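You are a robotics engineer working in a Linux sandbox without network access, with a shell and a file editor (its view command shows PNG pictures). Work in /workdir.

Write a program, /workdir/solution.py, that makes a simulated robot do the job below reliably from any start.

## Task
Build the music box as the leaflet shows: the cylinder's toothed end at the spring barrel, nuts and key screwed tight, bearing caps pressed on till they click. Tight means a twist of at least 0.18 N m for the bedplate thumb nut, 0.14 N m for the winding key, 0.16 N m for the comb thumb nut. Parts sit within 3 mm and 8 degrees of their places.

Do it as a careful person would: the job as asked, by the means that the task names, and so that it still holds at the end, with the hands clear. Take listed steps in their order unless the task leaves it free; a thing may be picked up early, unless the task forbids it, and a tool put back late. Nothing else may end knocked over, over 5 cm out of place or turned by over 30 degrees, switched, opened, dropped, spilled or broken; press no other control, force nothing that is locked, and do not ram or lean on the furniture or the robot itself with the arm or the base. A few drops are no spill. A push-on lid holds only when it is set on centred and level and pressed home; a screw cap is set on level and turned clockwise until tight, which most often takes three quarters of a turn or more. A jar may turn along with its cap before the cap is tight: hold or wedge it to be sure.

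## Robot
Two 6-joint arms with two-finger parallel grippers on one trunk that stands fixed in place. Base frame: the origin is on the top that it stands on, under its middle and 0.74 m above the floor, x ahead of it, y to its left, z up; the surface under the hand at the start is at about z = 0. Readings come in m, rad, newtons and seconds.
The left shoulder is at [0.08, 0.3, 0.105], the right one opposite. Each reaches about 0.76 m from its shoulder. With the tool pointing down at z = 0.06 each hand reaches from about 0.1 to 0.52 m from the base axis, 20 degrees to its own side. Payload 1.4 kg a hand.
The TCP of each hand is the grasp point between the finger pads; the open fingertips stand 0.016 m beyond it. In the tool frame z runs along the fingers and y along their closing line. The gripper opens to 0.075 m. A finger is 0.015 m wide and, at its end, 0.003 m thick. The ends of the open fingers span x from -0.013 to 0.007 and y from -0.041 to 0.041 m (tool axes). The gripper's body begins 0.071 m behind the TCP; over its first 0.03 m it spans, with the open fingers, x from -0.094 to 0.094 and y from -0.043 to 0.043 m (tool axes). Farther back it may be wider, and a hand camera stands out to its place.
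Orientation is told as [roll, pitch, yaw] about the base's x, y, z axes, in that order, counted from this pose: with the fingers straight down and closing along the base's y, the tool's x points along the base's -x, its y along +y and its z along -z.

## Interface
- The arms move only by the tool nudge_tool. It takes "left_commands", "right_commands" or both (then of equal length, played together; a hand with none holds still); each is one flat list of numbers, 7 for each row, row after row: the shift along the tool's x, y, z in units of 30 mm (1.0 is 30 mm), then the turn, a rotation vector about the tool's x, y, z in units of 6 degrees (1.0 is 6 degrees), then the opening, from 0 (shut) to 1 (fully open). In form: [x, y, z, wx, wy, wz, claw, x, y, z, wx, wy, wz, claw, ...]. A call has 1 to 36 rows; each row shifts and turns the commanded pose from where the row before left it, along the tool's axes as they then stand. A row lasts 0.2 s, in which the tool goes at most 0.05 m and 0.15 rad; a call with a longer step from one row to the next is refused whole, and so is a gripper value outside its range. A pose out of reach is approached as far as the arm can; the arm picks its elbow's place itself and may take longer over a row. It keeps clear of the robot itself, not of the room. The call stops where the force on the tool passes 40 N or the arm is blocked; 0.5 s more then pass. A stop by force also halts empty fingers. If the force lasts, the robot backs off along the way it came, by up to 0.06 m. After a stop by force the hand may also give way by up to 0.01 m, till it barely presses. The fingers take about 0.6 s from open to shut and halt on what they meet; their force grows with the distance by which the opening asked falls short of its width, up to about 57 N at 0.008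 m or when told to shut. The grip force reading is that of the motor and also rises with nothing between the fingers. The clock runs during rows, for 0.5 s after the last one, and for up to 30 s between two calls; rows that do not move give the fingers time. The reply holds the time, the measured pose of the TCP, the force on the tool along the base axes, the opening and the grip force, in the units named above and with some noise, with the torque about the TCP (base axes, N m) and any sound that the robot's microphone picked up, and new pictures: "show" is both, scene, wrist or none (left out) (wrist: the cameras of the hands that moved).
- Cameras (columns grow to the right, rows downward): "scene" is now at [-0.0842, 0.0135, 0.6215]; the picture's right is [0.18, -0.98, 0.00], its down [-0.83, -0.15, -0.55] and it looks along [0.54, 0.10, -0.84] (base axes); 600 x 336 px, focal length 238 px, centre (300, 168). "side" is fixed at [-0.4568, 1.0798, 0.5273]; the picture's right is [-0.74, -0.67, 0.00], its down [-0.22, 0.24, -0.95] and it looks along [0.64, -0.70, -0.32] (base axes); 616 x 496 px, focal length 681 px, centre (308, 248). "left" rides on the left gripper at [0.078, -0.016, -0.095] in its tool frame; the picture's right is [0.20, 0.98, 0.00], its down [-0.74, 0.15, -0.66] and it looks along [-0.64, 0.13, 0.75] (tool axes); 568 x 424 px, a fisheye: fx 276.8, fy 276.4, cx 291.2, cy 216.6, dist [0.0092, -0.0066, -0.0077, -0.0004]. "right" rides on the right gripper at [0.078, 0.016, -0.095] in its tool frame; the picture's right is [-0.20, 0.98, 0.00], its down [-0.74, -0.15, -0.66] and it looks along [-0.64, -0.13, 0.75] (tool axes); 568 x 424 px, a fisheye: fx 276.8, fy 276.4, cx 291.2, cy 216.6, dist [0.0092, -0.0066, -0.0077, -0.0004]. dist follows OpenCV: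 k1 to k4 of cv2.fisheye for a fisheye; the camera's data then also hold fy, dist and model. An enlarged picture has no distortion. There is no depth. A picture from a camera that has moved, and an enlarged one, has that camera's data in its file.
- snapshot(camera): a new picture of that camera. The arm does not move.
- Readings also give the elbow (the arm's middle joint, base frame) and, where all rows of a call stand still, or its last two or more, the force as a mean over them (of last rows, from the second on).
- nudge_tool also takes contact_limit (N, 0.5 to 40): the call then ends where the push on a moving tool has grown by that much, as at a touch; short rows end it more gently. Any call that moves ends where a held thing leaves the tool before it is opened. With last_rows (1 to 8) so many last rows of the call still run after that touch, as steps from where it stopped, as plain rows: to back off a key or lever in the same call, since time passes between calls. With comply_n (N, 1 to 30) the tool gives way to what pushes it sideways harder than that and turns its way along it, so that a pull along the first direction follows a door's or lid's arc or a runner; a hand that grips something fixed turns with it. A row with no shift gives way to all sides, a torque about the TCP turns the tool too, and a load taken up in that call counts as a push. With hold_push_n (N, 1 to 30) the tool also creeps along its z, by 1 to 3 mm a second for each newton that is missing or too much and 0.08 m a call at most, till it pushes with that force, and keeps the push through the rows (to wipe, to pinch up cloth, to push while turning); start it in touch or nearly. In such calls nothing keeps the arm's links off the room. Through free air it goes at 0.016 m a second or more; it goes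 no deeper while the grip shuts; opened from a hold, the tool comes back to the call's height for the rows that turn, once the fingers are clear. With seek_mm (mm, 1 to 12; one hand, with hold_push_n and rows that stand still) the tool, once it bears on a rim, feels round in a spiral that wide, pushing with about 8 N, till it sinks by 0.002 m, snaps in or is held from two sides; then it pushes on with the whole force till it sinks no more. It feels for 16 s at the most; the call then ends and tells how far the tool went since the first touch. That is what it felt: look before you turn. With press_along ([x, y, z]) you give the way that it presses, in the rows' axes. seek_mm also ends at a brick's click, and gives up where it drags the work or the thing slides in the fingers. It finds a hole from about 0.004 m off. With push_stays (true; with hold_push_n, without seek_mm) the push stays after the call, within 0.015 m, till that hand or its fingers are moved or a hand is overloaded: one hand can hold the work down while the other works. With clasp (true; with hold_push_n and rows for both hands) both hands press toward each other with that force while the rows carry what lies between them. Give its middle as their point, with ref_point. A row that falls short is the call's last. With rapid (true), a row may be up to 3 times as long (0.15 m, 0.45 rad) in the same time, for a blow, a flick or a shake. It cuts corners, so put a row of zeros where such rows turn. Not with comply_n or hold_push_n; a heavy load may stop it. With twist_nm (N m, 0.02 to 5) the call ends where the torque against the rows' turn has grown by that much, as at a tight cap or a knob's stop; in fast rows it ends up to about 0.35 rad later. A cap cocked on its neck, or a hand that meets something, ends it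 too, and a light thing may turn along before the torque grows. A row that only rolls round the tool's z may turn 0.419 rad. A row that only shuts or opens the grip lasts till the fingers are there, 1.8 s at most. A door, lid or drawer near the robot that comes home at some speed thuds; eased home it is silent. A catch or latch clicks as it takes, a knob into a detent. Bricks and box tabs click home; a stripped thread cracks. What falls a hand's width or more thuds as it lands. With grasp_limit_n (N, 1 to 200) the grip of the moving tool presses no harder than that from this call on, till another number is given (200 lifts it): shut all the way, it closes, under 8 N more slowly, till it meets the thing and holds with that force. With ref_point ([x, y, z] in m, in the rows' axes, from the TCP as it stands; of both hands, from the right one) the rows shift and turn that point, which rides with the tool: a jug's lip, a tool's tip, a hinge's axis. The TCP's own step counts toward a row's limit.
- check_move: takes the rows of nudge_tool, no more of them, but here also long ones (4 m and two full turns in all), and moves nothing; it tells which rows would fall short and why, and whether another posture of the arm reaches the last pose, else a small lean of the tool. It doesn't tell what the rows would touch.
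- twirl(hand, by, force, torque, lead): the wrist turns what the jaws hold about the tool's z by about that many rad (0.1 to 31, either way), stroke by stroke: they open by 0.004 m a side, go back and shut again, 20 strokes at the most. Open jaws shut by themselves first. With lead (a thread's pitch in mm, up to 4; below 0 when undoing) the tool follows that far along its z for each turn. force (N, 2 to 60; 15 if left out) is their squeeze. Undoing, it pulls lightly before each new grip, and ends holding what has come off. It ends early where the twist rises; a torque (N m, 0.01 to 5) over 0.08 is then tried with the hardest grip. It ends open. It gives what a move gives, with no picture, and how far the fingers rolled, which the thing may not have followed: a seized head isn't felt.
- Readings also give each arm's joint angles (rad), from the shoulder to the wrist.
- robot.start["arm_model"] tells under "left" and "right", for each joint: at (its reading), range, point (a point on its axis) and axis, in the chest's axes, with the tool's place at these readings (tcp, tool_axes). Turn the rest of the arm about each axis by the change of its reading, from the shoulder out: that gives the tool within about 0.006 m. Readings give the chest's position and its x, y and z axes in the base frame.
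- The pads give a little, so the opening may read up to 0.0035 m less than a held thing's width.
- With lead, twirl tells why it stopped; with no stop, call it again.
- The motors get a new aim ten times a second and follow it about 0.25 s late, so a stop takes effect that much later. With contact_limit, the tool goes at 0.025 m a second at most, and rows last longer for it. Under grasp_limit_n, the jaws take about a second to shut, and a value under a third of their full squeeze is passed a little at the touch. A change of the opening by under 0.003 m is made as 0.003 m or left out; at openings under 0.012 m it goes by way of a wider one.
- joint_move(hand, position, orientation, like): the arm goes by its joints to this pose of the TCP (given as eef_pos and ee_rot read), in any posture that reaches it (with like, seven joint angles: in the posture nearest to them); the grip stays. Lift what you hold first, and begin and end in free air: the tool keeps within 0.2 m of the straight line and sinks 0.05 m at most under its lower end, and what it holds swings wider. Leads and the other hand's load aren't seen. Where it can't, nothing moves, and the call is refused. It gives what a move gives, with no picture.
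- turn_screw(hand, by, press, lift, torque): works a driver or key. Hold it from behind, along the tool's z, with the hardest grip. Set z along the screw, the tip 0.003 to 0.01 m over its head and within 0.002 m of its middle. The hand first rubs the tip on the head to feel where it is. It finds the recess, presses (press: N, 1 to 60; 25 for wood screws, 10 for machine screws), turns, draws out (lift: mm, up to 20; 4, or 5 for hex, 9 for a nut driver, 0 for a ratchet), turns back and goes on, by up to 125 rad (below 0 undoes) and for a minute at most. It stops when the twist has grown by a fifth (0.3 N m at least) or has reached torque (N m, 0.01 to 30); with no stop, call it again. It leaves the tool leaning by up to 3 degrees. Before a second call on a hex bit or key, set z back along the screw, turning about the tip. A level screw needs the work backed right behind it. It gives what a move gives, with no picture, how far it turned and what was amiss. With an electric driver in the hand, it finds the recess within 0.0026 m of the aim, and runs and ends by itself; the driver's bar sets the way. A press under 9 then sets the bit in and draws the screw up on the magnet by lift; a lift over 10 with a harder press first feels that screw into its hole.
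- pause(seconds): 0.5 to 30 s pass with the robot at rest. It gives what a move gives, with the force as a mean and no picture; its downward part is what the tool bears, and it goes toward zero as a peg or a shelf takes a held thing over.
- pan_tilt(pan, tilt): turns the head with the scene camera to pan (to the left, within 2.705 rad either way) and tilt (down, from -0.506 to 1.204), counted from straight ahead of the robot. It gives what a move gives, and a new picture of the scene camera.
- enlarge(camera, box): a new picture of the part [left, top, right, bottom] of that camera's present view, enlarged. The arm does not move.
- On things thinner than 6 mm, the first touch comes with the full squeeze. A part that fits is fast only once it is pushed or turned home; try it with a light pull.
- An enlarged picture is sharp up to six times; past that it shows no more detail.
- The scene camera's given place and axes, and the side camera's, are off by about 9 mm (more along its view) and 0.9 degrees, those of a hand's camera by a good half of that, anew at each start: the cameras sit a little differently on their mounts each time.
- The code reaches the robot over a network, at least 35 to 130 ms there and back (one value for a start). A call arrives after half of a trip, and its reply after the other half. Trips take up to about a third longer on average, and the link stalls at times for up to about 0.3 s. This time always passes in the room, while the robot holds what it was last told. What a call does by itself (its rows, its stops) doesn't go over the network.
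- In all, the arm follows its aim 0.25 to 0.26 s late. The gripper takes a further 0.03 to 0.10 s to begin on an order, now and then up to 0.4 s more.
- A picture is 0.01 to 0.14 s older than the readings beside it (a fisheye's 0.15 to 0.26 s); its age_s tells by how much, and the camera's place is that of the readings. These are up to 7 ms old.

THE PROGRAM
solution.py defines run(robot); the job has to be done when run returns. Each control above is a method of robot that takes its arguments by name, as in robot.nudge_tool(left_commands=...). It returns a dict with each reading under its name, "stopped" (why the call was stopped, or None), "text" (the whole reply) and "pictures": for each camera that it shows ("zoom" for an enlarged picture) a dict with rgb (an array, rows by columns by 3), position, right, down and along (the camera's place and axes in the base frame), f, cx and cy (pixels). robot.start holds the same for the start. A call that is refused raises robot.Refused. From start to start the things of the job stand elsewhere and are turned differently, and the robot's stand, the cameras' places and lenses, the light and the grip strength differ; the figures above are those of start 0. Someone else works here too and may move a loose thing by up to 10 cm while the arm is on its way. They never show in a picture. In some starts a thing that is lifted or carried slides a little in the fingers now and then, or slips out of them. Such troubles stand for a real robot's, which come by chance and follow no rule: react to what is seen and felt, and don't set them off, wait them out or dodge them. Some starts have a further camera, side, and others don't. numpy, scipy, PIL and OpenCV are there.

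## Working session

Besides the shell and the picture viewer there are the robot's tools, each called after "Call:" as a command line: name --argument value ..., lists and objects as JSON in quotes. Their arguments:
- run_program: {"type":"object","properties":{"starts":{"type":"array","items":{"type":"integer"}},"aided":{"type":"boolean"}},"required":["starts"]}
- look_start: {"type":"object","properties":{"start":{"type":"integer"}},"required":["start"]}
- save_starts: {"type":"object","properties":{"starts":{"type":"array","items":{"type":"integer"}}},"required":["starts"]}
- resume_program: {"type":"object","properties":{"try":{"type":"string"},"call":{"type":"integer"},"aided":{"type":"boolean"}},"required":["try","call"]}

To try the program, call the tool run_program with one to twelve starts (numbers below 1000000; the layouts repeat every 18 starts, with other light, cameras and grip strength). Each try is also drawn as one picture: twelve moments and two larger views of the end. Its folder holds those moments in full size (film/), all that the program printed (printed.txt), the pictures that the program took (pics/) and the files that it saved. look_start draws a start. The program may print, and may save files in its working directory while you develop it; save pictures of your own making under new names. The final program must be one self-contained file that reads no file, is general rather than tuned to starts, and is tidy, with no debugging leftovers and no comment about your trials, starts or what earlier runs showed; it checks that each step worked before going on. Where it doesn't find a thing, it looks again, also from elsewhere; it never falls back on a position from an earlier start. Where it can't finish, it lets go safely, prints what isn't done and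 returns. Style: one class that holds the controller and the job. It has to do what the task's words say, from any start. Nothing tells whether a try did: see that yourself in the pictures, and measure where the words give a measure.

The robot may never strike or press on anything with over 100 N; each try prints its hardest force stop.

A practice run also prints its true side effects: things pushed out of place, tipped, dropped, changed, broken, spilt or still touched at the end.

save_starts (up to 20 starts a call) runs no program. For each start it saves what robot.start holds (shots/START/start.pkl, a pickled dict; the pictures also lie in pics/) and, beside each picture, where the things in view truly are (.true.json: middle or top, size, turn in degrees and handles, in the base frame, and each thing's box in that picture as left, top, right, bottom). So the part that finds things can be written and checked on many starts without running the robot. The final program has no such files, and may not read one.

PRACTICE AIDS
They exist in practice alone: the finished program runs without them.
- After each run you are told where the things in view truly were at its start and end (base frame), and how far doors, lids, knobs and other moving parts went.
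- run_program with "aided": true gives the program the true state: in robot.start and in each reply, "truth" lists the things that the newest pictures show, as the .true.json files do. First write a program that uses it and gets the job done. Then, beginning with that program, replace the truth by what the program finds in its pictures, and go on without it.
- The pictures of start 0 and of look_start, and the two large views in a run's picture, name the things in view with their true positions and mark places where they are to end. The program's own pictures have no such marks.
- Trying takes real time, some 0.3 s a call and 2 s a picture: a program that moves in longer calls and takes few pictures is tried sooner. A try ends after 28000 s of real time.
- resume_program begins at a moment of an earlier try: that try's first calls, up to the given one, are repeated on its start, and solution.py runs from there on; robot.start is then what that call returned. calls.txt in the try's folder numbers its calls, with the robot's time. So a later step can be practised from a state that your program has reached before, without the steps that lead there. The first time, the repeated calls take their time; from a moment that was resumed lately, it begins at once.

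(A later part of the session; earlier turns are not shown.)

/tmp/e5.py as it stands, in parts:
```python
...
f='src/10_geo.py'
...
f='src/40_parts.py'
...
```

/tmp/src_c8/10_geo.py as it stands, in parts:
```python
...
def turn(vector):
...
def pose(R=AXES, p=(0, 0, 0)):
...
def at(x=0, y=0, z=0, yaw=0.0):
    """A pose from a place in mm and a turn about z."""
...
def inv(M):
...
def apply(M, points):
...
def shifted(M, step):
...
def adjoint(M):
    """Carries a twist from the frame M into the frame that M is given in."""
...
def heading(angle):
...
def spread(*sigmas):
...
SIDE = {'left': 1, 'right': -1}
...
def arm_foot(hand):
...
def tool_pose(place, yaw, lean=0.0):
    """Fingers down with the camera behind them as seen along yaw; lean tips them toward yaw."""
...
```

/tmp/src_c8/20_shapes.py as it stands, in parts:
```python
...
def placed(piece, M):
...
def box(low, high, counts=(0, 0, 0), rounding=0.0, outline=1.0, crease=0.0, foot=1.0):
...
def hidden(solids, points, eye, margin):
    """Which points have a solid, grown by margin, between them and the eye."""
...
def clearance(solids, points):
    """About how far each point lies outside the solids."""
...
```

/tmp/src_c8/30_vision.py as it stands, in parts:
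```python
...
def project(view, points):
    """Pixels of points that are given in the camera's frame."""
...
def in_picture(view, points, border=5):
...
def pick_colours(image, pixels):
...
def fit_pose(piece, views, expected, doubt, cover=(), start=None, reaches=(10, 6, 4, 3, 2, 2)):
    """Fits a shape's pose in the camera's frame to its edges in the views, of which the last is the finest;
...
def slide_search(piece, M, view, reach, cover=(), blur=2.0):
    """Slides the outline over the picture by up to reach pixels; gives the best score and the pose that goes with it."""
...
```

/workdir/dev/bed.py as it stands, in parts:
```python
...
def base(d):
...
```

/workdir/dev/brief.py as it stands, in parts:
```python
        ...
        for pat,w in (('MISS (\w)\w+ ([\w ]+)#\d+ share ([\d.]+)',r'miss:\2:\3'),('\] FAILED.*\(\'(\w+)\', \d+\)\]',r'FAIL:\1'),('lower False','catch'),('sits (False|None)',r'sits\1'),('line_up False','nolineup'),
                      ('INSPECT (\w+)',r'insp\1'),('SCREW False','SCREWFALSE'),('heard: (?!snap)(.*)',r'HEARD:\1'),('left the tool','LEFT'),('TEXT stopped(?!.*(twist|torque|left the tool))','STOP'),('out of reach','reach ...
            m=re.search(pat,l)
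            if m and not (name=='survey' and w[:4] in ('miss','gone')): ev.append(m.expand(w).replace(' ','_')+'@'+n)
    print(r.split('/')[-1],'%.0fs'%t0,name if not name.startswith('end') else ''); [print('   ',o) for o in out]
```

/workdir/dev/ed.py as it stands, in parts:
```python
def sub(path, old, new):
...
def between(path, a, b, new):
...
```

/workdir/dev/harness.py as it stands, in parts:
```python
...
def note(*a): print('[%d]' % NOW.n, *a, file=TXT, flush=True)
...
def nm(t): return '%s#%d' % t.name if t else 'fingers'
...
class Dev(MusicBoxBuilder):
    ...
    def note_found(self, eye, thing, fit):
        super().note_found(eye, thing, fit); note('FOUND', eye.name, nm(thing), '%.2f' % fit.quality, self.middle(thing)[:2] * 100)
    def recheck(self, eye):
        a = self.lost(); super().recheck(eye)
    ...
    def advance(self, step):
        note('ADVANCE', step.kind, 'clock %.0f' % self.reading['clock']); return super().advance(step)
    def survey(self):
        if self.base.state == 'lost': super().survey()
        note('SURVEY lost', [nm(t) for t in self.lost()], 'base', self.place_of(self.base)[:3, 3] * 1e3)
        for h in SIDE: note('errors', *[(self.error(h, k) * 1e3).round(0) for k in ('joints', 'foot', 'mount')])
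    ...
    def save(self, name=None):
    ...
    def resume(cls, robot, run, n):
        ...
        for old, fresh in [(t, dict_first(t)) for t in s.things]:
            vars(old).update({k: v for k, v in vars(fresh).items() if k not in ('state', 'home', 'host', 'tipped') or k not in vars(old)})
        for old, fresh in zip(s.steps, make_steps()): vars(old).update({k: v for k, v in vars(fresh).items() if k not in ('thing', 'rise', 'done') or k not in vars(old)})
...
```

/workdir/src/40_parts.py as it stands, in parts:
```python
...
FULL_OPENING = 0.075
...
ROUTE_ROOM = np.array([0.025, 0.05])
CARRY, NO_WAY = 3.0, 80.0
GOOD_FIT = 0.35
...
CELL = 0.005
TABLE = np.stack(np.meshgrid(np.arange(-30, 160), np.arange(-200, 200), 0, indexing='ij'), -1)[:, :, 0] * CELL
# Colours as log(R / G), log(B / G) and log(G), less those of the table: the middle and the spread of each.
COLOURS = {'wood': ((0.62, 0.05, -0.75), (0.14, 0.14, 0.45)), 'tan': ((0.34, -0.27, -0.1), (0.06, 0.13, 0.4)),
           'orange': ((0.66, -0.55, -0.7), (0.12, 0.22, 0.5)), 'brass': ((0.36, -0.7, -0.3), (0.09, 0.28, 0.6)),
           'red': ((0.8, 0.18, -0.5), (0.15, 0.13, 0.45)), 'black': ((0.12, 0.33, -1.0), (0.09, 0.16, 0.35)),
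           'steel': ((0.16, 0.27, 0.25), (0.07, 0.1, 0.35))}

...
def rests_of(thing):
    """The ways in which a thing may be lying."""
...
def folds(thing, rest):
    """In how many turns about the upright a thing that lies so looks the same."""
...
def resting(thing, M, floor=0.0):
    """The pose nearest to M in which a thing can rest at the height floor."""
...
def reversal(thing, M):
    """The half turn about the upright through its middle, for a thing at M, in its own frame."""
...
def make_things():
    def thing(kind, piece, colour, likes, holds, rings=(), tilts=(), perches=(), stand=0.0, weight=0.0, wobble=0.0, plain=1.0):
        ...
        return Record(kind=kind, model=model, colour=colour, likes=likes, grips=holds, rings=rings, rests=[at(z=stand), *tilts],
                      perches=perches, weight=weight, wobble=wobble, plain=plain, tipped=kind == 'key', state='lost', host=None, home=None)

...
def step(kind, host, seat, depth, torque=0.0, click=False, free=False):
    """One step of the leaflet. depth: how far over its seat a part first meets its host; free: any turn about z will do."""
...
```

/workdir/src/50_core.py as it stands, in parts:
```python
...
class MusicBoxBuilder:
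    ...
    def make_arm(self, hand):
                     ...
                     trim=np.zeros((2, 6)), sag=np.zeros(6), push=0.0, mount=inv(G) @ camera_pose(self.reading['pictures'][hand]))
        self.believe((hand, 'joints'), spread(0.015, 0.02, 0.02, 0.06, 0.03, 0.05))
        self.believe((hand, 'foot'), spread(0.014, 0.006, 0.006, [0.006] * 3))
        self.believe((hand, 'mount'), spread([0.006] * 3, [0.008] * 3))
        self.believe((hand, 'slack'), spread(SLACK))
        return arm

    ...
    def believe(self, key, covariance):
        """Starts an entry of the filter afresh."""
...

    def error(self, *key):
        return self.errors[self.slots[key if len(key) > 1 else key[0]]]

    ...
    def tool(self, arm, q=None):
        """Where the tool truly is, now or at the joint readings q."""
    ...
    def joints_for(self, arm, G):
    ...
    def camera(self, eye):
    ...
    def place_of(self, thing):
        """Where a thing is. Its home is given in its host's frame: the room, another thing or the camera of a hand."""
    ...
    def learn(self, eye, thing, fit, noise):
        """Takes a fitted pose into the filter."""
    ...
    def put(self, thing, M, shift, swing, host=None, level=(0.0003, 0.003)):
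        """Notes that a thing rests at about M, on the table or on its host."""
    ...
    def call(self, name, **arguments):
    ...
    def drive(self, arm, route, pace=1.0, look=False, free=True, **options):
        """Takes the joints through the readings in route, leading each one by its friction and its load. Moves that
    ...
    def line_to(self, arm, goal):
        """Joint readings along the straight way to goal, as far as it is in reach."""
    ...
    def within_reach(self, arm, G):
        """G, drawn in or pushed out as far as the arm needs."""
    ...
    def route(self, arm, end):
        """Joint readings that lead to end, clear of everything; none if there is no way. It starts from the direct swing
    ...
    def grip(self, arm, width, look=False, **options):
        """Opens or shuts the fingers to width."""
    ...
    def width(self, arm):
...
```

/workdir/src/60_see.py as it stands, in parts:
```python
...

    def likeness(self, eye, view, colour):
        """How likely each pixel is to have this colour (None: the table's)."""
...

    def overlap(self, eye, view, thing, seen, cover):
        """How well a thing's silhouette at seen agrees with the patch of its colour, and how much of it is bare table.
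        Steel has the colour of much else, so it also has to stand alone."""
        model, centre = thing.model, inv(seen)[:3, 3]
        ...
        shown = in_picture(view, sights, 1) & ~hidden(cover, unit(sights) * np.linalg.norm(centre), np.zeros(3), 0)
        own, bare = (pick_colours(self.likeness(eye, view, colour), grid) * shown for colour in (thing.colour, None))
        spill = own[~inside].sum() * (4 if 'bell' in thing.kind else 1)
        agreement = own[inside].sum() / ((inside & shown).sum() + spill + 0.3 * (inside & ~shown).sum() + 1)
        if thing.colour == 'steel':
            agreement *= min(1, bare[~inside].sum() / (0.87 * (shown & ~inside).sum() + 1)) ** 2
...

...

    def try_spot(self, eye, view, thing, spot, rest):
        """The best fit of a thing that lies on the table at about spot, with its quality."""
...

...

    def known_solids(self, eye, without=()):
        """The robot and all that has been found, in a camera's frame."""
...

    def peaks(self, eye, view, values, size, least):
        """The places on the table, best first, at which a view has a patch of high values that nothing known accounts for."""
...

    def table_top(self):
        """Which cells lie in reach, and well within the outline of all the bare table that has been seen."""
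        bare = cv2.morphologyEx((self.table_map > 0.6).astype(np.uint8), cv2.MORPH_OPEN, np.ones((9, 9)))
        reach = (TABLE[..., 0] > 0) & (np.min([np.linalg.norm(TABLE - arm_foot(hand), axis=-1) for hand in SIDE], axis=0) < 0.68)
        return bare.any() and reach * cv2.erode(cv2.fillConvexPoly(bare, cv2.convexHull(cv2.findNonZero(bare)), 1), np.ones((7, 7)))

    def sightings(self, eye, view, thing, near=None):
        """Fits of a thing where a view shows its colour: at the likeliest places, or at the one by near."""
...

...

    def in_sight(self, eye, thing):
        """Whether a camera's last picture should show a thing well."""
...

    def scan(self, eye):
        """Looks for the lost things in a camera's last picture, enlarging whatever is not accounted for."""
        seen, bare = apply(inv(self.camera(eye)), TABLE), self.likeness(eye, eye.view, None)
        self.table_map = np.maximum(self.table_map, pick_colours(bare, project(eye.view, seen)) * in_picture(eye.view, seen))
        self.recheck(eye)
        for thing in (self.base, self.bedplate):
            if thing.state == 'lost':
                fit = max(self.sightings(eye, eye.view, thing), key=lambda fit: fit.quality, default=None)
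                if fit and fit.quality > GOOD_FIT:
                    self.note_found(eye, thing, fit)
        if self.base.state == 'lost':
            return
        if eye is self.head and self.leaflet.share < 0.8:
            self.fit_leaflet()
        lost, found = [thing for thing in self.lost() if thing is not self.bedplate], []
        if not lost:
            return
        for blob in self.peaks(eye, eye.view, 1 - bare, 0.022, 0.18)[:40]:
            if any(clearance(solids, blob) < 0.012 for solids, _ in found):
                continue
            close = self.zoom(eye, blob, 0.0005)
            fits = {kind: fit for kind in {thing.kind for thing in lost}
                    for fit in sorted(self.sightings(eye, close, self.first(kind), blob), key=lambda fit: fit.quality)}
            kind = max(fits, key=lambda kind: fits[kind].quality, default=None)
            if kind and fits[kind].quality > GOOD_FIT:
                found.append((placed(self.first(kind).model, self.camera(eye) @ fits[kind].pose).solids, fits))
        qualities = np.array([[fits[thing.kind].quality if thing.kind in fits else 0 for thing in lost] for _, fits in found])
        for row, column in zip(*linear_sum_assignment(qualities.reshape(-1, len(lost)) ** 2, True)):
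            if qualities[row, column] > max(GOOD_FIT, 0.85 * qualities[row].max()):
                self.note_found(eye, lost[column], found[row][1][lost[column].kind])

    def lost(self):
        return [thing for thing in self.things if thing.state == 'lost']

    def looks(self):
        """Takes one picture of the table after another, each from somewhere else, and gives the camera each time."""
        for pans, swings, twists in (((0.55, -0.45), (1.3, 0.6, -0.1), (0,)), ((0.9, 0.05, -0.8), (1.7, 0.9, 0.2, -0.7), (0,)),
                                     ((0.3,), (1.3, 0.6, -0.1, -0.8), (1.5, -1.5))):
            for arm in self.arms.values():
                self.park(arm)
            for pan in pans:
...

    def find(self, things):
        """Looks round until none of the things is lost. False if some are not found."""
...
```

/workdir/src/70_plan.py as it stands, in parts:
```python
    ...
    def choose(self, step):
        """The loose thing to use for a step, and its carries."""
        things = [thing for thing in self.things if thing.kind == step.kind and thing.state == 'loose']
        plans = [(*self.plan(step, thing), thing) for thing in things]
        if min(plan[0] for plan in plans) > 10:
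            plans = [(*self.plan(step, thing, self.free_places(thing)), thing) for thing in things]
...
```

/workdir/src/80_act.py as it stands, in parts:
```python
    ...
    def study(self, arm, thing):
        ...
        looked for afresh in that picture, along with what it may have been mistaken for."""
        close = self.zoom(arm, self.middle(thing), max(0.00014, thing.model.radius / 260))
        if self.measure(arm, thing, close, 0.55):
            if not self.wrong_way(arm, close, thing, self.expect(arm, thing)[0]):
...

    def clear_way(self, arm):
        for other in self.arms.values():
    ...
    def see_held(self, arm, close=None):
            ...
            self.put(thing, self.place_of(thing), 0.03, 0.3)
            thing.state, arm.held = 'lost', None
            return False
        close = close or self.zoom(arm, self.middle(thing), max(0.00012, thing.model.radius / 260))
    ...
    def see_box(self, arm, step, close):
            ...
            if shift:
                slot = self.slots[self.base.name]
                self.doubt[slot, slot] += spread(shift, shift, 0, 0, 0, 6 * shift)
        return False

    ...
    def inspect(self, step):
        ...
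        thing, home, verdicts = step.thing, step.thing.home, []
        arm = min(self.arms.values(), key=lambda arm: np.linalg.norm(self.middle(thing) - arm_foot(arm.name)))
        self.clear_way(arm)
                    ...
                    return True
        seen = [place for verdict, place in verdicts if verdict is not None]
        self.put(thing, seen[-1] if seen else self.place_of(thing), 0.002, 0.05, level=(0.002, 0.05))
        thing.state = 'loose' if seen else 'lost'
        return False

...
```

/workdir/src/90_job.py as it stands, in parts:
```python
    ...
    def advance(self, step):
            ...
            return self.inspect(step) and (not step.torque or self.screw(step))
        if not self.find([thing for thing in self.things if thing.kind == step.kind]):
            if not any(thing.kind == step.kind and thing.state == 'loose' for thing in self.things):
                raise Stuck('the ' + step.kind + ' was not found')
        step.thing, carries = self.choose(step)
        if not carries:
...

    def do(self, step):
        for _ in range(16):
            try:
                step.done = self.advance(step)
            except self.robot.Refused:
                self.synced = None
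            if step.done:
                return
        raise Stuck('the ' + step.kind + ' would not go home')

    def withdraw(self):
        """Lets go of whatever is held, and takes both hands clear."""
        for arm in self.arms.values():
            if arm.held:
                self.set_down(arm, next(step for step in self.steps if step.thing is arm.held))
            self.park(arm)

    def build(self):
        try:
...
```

```bash
cd /workdir/dev && python3 - <<'E'
from ed import *
sub('40_parts.py',"COLOURS = {'wood':","COLOURS = {'table': ((0, 0, -0.1), (0.05, 0.07, 0.4)), 'steel': ((0.16, 0.27, 0.25), (0.07, 0.1, 0.35)),\n           'wood':")
sub('40_parts.py',"""(0.09, 0.16, 0.35)),
           'steel': ((0.16, 0.27, 0.25), (0.07, 0.1, 0.35))}""","(0.09, 0.16, 0.35))}")
sub('40_parts.py',"tipped=kind == 'key', state='lost', host=None, home=None)","tipped=kind == 'key', fallen=False,\n                      state='lost', host=None, home=None)")
sub('40_parts.py',"CARRY, NO_WAY","ARM_DOUBTS = {'joints': spread(0.015, 0.02, 0.02, 0.06, 0.03, 0.05), 'foot': spread(0.014, [0.006] * 5),\n              'mount': spread([0.006] * 3, [0.008] * 3)}\nCARRY, NO_WAY")
between('50_core.py',"        self.believe((hand, 'joints')","        self.believe((hand, 'slack')","""        for part, doubt in ARM_DOUBTS.items():
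            self.believe((hand, part), doubt)
""")
sub('50_core.py',"    def error(self, *key):","""    def unsettle(self, key, covariance):
        self.doubt[self.slots[key], self.slots[key]] += covariance

    def error(self, *key):""")
sub('80_act.py',"""                slot = self.slots[self.base.name]
                self.doubt[slot, slot] += spread(shift, shift, 0, 0, 0, 6 * shift)
""","""                self.unsettle(self.base.name, spread(shift, shift, 0, 0, 0, 6 * shift))
""")
between('60_see.py','    def likeness(','    def overlap(','''    def likeness(self, eye, view, colour, ground='table'):
        """How likely each pixel is to have a colour, where the usual one is that of the ground."""
        if (colour, ground) not in view.likeness:
            own, bare = (np.exp(-0.5 * np.square((self.colours(eye, view) - middle) / sigma).sum(-1))
                         for middle, sigma in np.float32([COLOURS[colour], COLOURS[ground]]))
            view.likeness[colour, ground] = own / (own + (0.03 if colour == ground else 2 * bare + 0.01))
        return view.likeness[colour, ground]

''')
sub('60_see.py','def overlap(self, eye, view, thing, seen, cover):',"def overlap(self, eye, view, thing, seen, cover, ground='table'):")
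sub('60_see.py','how much of it is bare table.\n        Steel has the colour of much else, so it also has to stand alone.','how much of it is bare ground.\n        Steel has the colour of much else, so on the table it also has to stand alone.')
sub('60_see.py','self.likeness(eye, view, colour), grid) * shown for colour in (thing.colour, None))','self.likeness(eye, view, colour, ground), grid) * shown for colour in (thing.colour, ground))')
sub('60_see.py',"if thing.colour == 'steel':","if thing.colour == 'steel' and ground == 'table':")
between('60_see.py','    def try_spot(','    def known_solids(','''    def try_spot(self, eye, view, thing, spot, rest, floor):
        """The best fit of a thing that lies on a floor at about spot, with its quality."""
        back, model, fold = inv(self.camera(eye)), thing.model, folds(thing, rest)
        middle = apply(rest, model.middle) * [1, 1, 0]
        grain = np.linalg.norm(apply(back, spot)) / view.focus[0]
        blur = float(np.clip(round(max(0.0015, 0.02 * model.radius) / grain), 1, 4))
        count = int(2 * np.pi * model.radius / (3 * blur * grain * fold)) + 1
        starts = [back @ pose(turn(Z * yaw), [*spot[:2], floor.height]) @ shifted(rest, -middle)
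                  for yaw in np.arange(count) * 2 * np.pi / fold / count]
        cover = [s for s in self.known_solids(eye, [thing]) if hidden([s], apply(back, spot)[None], np.zeros(3), model.radius)[0]]
        slid = [slide_search(model, M, view, min(0.008 + 0.4 * model.radius, 0.05) / grain, cover, blur) for M in starts]
        axes, fits = adjoint(pose(rest[:3, :3].T)), []
        doubt = axes @ spread(0.005, 0.005, 0.003, [0.03 + floor.rough] * 2, 0.15) @ axes.T + spread([0] * 5, thing.wobble)
        starts = [start for _, start in sorted(slid, key=lambda s: -s[0])[:3]]
        if fold == 1:
            starts.append(slide_search(model, starts[0] @ reversal(thing, rest), view, 0.03 / grain, cover, blur)[1])
        for start in starts:
            fit = fit_pose(model, [view], back @ self.laid_down(eye, thing, start, floor), doubt, cover, reaches=(int(3 * blur) + 2, 4, 3, 2))
            fit.floor, fit.quality = floor, fit.share * self.overlap(eye, view, thing, fit.pose, cover, floor.colour)[0] * (fit.count > 15)
            fit.quality *= 0.5 if self.wrong_way(eye, view, thing, fit.pose) else 1 / thing.plain if rest[2, 2] > 0.5 else 1
            fits.append(fit)
        return max(fits, key=lambda fit: fit.quality)

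    def laid_down(self, eye, thing, seen, floor):
        """The pose in which a thing rests on a floor on the line of sight through seen."""
        C = self.camera(eye)
        M, sight = resting(thing, C @ seen, floor.height), C[:3, :3] @ seen[:3, 3]
        return pose(M[:3, :3], C[:3, 3] + sight * (M[2, 3] - C[2, 3]) / sight[2])

    def floors(self, things):
        """The faces on which things may lie, each with the cells that it covers: the table and, for what has fallen,
        the tops of the box. rough tells how far a thing may be tipped there."""
        floors = [Record(height=0.0, colour='table', rough=0.0, cells=self.table_top() > 0)]
        for host in (self.base, self.bedplate):
            if any(thing.fallen for thing in things) and host.state == ('loose' if host is self.base else 'fitted'):
                M, slab = self.place_of(host), host.model.solids[0]
                top = M[2, 3] + slab[2, 3]
                cells = clearance([slab], apply(inv(M), TABLE + Z * (top - 0.002))) < 0.001
                floors[-1].cells &= ~cells
                floors.append(Record(height=top, colour=host.colour, rough=0.15, cells=cells))
        return floors

''')
between('60_see.py','    def peaks(','    def table_top(','''    def peaks(self, eye, view, floor, values, size, least):
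        """The places over a floor, best first, at which a view has a patch of high values that nothing known accounts for."""
        cells = TABLE + (floor.height + 0.011) * Z
        seen = apply(inv(self.camera(eye)), cells)
        amount = np.float32(pick_colours(values, project(view, seen)) * in_picture(view, seen, 2))
        if floor.height:
            amount *= cv2.dilate(floor.cells.astype(np.uint8), np.ones((5, 5)))
        some, margin = amount > 0.1, 0.003 if floor.height else 0.012 if eye is self.head else 0.005
        amount[some] *= ~hidden(self.known_solids(eye), seen[some], np.zeros(3), margin)
        middle, around = (cv2.GaussianBlur(amount, (0, 0), share * size / CELL) for share in (0.3, 1.2))
        amount = (middle - 1.4 * around) * floor.cells
        best = (amount == cv2.dilate(amount, np.ones((7, 7)))) & (amount > least)
        return cells[best][np.argsort(-amount[best])]

''')
sub('60_see.py','''        reach = (TABLE[..., 0] > 0) & (np.min([np.linalg.norm(TABLE - arm_foot(hand), axis=-1) for hand in SIDE], axis=0) < 0.68)
        return bare.any() and reach * cv2.erode(cv2.fillConvexPoly(bare, cv2.convexHull(cv2.findNonZero(bare)), 1), np.ones((7, 7)))''',
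'''        if bare.any():
            bare = cv2.erode(cv2.fillConvexPoly(bare, cv2.convexHull(cv2.findNonZero(bare)), 1), np.ones((5, 5)))
        return bare * (np.min([np.linalg.norm(TABLE - arm_foot(hand), axis=-1) for hand in SIDE], axis=0) < 0.7)''')
between('60_see.py','    def sightings(','    def in_sight(','''    def sighting(self, eye, view, thing, floor, near=None):
        """The best fit of a thing where a view shows its colour: at the likeliest places, or at the one by near."""
        size = np.prod(np.ptp(thing.model.points, axis=0)) ** (1 / 3)
        spots = self.peaks(eye, view, floor, self.likeness(eye, view, thing.colour, floor.colour), size, 0.06)
        spots = spots[:3] if near is None else spots[np.linalg.norm(spots - near, axis=1) < thing.model.radius + 0.005][:1]
        fits = [self.try_spot(eye, view, thing, spot, rest, floor) for spot in spots for rest in rests_of(thing)]
        return max(fits, key=lambda fit: fit.quality, default=Record(quality=0.0))

    def note_found(self, eye, thing, fit):
        rough = fit.floor.rough
        self.put(thing, self.laid_down(eye, thing, fit.pose, fit.floor), 0.03, 0.2, level=(0.0003 + 0.02 * rough, 0.003 + rough))
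        self.learn(eye, thing, fit, spread([0.001] * 3, [0.01 + 0.001 / thing.model.radius] * 3))

''')
between('60_see.py','    def scan(','    def find(','''    def scan(self, eye):
        """Looks for the lost things in a camera's last picture."""
        seen, bare = apply(inv(self.camera(eye)), TABLE), self.likeness(eye, eye.view, 'table')
        self.table_map = np.maximum(self.table_map, pick_colours(bare, project(eye.view, seen)) * in_picture(eye.view, seen))
        self.recheck(eye)
        for thing in (self.base, self.bedplate):
            if thing.state == 'lost':
                fit = max([self.sighting(eye, eye.view, thing, floor) for floor in self.floors([thing])], key=lambda fit: fit.quality)
                if fit.quality > GOOD_FIT:
                    self.note_found(eye, thing, fit)
        if self.base.state != 'lost':
            if eye is self.head and self.leaflet.share < 0.8:
                self.fit_leaflet()
            for floor in self.floors(self.lost()):
                lost = [thing for thing in self.lost() if thing is not self.bedplate and (thing.fallen or not floor.height)]
                if lost:
                    self.sort_out(eye, lost, floor)

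    def sort_out(self, eye, lost, floor):
        """Enlarges whatever is not accounted for on a floor, and matches it with the lost things."""
        found, odd = [], 1 - self.likeness(eye, eye.view, 'table')
        if floor.height:
            odd = np.max([self.likeness(eye, eye.view, thing.colour, floor.colour) for thing in lost], axis=0)
        for blob in self.peaks(eye, eye.view, floor, odd, 0.022, 0.08 if floor.height else 0.18)[:40]:
            if not any(clearance(solids, blob) < 0.012 for solids, _ in found):
                close = self.zoom(eye, blob, 0.0005)
                fits = {(thing.kind, thing.tipped): thing for thing in lost}
                fits = {key: self.sighting(eye, close, thing, floor, blob) for key, thing in fits.items()}
                fits = [fits[thing.kind, thing.tipped] for thing in lost]
                fit, thing = max(zip(fits, lost), key=lambda pair: pair[0].quality)
                if fit.quality > GOOD_FIT:
                    found.append((placed(thing.model, self.camera(eye) @ fit.pose).solids, fits))
        qualities = np.reshape([fit.quality for _, fits in found for fit in fits], (-1, len(lost)))
        for row, column in zip(*linear_sum_assignment(qualities ** 2, True)):
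            if qualities[row, column] > max(GOOD_FIT, 0.85 * qualities[row].max()):
                self.note_found(eye, lost[column], found[row][1][column])

    def lost(self):
        return [thing for thing in self.things if thing.state == 'lost']

    def look_round(self, point, distances, margin=0.03):
        """Takes pictures of a point from three sides with the nearer hand, and gives its arm each time."""
        arm = min(self.arms.values(), key=lambda arm: np.linalg.norm(point - arm_foot(arm.name)))
        self.clear_way(arm)
        arm.opening = 1.0
        options = self.viewpoints(arm, point, distances, margin=margin)
        for roll in (0, 1.0, -1.0)[:len(options)]:
            if self.travel(arm, min(options, key=lambda option: abs(option[1][5] - roll) + abs(option[1][4]))[0], look=True):
                yield arm

    def looks(self):
        """Takes one picture of the table after another, each from somewhere else, and gives the camera each time."""
        for pans, swings, twists in (((0.55, -0.45), (1.3, 0.6, -0.1), (0,)), ((0.9, 0.05, -0.8), (1.7, 0.9, 0.2, -0.7), (0,)),
                                     ((0.3,), (1.3, 0.6, -0.1, -0.8), (1.5, -1.5))):
            for arm in self.arms.values():
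                self.park(arm)
            for pan in pans:
                self.call('pan_tilt', pan=pan, tilt=0.95)
                yield self.head
            for thing in self.lost():
                if thing.fallen and thing.home is not None:
                    yield from self.look_round(self.middle(thing if len(pans) == 2 else self.base) * [1, 1, 0.3], (0.24, 0.3))
            for arm in self.arms.values():
                self.clear_way(arm)
                for twist, swing in itertools.product(twists, np.multiply(swings, SIDE[arm.name])):
                    arm.opening = 1.0
                    if self.travel(arm, tool_pose(arm_foot(arm.name) + 0.28 * heading(swing) + 0.15 * Z, swing + twist, 0.3), True):
                        yield arm

''')
sub('80_act.py','''        close = self.zoom(arm, self.middle(thing), max(0.00014, thing.model.radius / 260))
        if self.measure(arm, thing, close, 0.55):''','''        if thing.fallen and self.lies_otherwise(arm, thing):
            return False
        close = self.zoom(arm, self.middle(thing), max(0.00014, thing.model.radius / 260))
        if self.measure(arm, thing, close, 0.55):''')
sub('80_act.py','    def clear_way(','''    def lies_otherwise(self, arm, thing):
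        """Tries every way in which a thing can rest. True if it is seen to lie in another one than was thought."""
        if len(thing.rests) == 1:
            return False
        spot, up = self.middle(thing), self.place_of(thing)[2, :3]
        close, floor = self.zoom(arm, spot, 0.00025), [floor for floor in self.floors([thing]) if floor.height < spot[2]][-1]
        fits = [self.try_spot(arm, close, thing, spot, rest, floor) for rest in thing.rests]
        thought = np.argmax([(thing.likes[:, :3, :3] @ rest[2, :3] @ up).max() for rest in thing.rests])
        best = max(fits, key=lambda fit: fit.quality)
        if best.quality > max(GOOD_FIT, 1.03 * fits[thought].quality):
            self.note_found(arm, thing, best)
            return True
        return False

    def clear_way(''')
sub('80_act.py',"            thing.state, arm.held = 'lost', None\n","            thing.state, thing.fallen, thing.tipped, arm.held = 'lost', True, True, None\n")
between('80_act.py','''        arm = min(self.arms.values(), key=lambda arm: np.linalg.norm(self.middle(thing)''','        seen = [place','''        for arm in self.look_round(self.middle(thing), (0.17, 0.22), 0.02):
            self.put(thing, home, 0.002, 0.1, thing.host, (0.005, 0.1))
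            verdicts.append((self.sits(arm, step), self.place_of(thing)))
            if verdicts[-1][0]:
                return True
''')
sub('80_act.py',"        thing.state = 'loose' if seen else 'lost'\n","        thing.state, thing.fallen, thing.tipped = 'loose' if seen else 'lost', True, True\n")
sub('70_plan.py',"        things = [thing for thing in self.things if thing.kind == step.kind and thing.state == 'loose']\n",
"""        things = [thing for thing in self.things if thing.kind == step.kind and thing.state == 'loose']
        things = [thing for thing in things if self.middle(thing)[2] > 0.03] or things
""")
sub('70_plan.py','"""The loose thing to use for a step, and its carries."""','"""The loose thing to use for a step, and its carries. One that lies on the box comes first."""')
between('90_job.py','        if not self.find([thing for thing in self.things if thing.kind == step.kind]):','        step.thing, carries','''        things = [thing for thing in self.things if thing.kind == step.kind and thing.state != 'fitted']
        if not self.find(things) and all(thing.state == 'lost' for thing in things):
            if all(thing.fallen for thing in things):
                raise Stuck('the ' + step.kind + ' was not found')
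            for thing in things:
                thing.fallen = thing.tipped = True
            return False
''')
between('90_job.py','    def do(','    def withdraw(','''    def do(self, step):
        """Keeps at a step until it is done. When the failures mount up, the arm that had the last is calibrated afresh."""
        allowed = len(self.failures) + 4
        for _ in range(20):
            try:
                if len(self.failures) >= allowed and not any(arm.held for arm in self.arms.values()):
                    arm, allowed = self.failures[-1][0], allowed + 6
                    for part, doubt in ARM_DOUBTS.items():
                        self.unsettle((arm.name, part), doubt / 4)
                    self.calibrate(arm)
                step.done = self.advance(step)
            except (self.robot.Refused, ValueError):
                self.synced = None
            if step.done:
                return
        raise Stuck('the ' + step.kind + ' would not go home')

''')
H='/workdir/dev/harness.py'
sub(H,"self.middle(thing)[:2] * 100)\n    def recheck","self.middle(thing) * 100, 'up', self.place_of(thing)[2, :3])\n    def try_spot(self, eye, view, thing, spot, rest, floor):\n        f = super().try_spot(eye, view, thing, spot, rest, floor)\n        if thing.fallen and f.quality > 0.2: note('    try', nm(thing), (spot * 100).round(0), rest[2, :3], floor.colour, 'q %.2f share %.2f' % (f.quality, f.share))\n        return f\n    def recheck")
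sub(H,"self.reading['clock']); return super().advance(step)","self.reading['clock'])\n        try: return super().advance(step)\n        except (ValueError, self.robot.Refused):\n            import traceback; note('CRASH caught', traceback.format_exc()[-700:]); raise")
sub(H,"'tipped') or k not","'tipped', 'fallen') or k not")
open('/workdir/dev/x_drop.py','w').write('''# practice only: lets parts go in mid-travel, to exercise the recovery
class Drop(Dev):
    chance = 0.45; kinds = None
    def do(self, step):
        g = self.rng = getattr(self, 'rng', None) or np.random.default_rng(int(os.getcwd().split('start')[-1]))
        self.armed = (step.kind in self.kinds if self.kinds else g.random() < self.chance * (0.4 if step.kind in ('bedplate', 'cylinder') else 1))
        try: super().do(step)
        except Stuck as e:
            note('STUCK', e)
            for a in self.arms.values():
                if a.held: self.land(a)
            if step.kind == 'bedplate': raise
    def travel(self, arm, goal, look=False):
        if not (arm.held and self.armed): return super().travel(arm, goal, look)
        self.armed = False; g = self.rng; route = self.route(arm, self.joints_for(arm, goal))
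        if len(route) < 6: return super().travel(arm, goal, look)
        k = int(g.uniform(0.1, 0.85) * len(route)) + 1; big = arm.held.model.radius > 0.06
        self.drive(arm, route[:k], 0.6)
        G = self.tool(arm); up = 0 if big else max(0, g.uniform(0.07, 0.14) - G[2, 3]) + 0.01
        G = shifted(G @ at(z=13) @ pose(turn(Y * g.uniform(-0.3, 0.3) * (not big))) @ at(z=-13), Z * up)
        self.drive(arm, self.line_to(arm, self.within_reach(arm, G)), 0.6)
        note('DROP', nm(arm.held), self.middle(arm.held) * 100)
        arm.opening = min(1.0, (self.width(arm) + 0.012) / FULL_OPENING)
        self.drive(arm, [arm.q + route[min(k + 2, len(route) - 1)] - route[k - 1]], 0.8, free=False)
        self.grip(arm, 0, look=True); return False
def run(robot):
    s = Drop(robot)
    try: s.build()
    except Exception:
        import traceback; note('CRASH', traceback.format_exc()); raise
    finally: s.save('end')
''')
sub('/workdir/dev/brief.py',"('set down','relay')","('set down','relay'),('\\] DROP','DROP'),('STUCK','STUCK'),(r'FOUND (\\w)\\w+ [\\w ]+#\\d+ ([\\d.]+) .* ([\\d.]+) *\\] up .* (-?[\\d.]+) *\\]',r'found:\\1\\2,z\\3,up\\4')")
sub('/workdir/dev/brief.py',"('miss','gone')","('miss','gone','foun')")
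E
cd /workdir && python3 dev/build.py x_drop && sed -n 30,60p dev/t_head.py && timeout 500 python3 -W ignore dev/t_head.py 108 110 112 116
```

```text
        if e>0.04 or sw>0.35: out.append('WRONG %s %.0fmm %.0fdeg'%(th.kind,e*1e3,np.degrees(sw)))
    return out
def draw(view,piece,M,crop=140):
    im=np.ascontiguousarray(view.rgb[...,::-1]).copy(); S=visible_edges(piece,M,view)
    for u,v in S.pixels: im[int(v),int(u)]=(255,0,255)
    c=project(view,apply(M,piece.middle)); return cv2.getRectSubPix(im,(crop,crop),(float(round(c[0]))+.5,float(round(c[1]))+.5))
if __name__=='__main__':
    ALL=[]
    for d in sorted(d for a in sys.argv[1:] for d in glob.glob('/workdir/runs/%s*'%a)):
        r=Head(d); s=MusicBoxBuilder(r); T=truth_of(d); old=s.try_spot; t=time.time(); rec=[]
        def ts(eye,view,th,spot,rest):
            f=old(eye,view,th,spot,rest); m=apply(s.laid_down(eye,th,f.pose),th.model.middle); n=min(T,key=lambda t:np.linalg.norm(m[:2]-t['centre'][:2]))
            rec.append((th.kind,n['kind'] if np.linalg.norm(m[:2]-n['centre'][:2])<0.035 else 'none',f.quality,f.share,draw(view,th.model,f.pose,200 if th.model.radius>0.04 else 100),d[-3:],int(rest[2,2]>0.5))); return f
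        s.try_spot=ts
        for pan in range(2):
            s.call('pan_tilt'); s.scan(s.head); print(d[-3:],pan,'%.0fs'%(time.time()-t),r.zooms,s.base.state,check(s,T),flush=True)
        ALL+=rec
    pickle.dump(ALL,open('/tmp/rec_%s.pkl'%sys.argv[1],'wb'))
```

```bash
cd /workdir && ls && ls dev && wc -l src/*.py
```

```text
dev
pics
runs
shots
solution.py
src
start0
__pycache__
a1.py
a10.py
a11.py
a12.py
a13.py
a14.py
a15.py
a16.py
a17.py
a18.py
a19.py
a2.py
a20.py
a21.py
a22.py
a3.py
a4.py
a5.py
a6.py
a7.py
a8.py
a9.py
b1.py
ba.py
basepar.pkl
bases.pkl
bed.py
bedpar.pkl
brief.py
build.py
c1.py
c2.py
c3.py
c4.py
c5.py
c6.py
c7.py
calib1.pkl
calib2.pkl
catches.py
d1.py
d2.py
d3.py
d4.py
d5.py
e1.py
e2.py
e3.py
e4.py
e5.py
e6.py
e7.py
e8.py
ed.py
f1.py
f2.py
f3.py
f4.py
f5.py
fake.py
finger.py
fingerpar.pkl
fit.py
fit12.pkl
geo.py
harness.py
inhand.py
joints.py
kin.py
lib.py
m1.png
m2.png
m3.png
mont.py
plot.py
probe.py
replay.py
rows_early.pkl
rows_late.pkl
seats.py
show.py
slips.py
src_c8
stats.py
t_base.py
t_head.py
t_key.py
t_map.py
t_plan.py
t_why.py
ws.py
x_a.py
x_b.py
x_c.py
x_d.py
x_drop.py
x_e.py
x_f.py
x_full.py
x_g.py
x_parts.py
x_reach.py
x_reach2.py
x_survey.py
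    19 src/00_head.py
   166 src/10_geo.py
   134 src/20_shapes.py
   148 src/30_vision.py
   122 src/35_models.py
   234 src/40_parts.py
   297 src/50_core.py
   330 src/60_see.py
   131 src/70_plan.py
   370 src/80_act.py
    82 src/90_job.py
  2033 total
```

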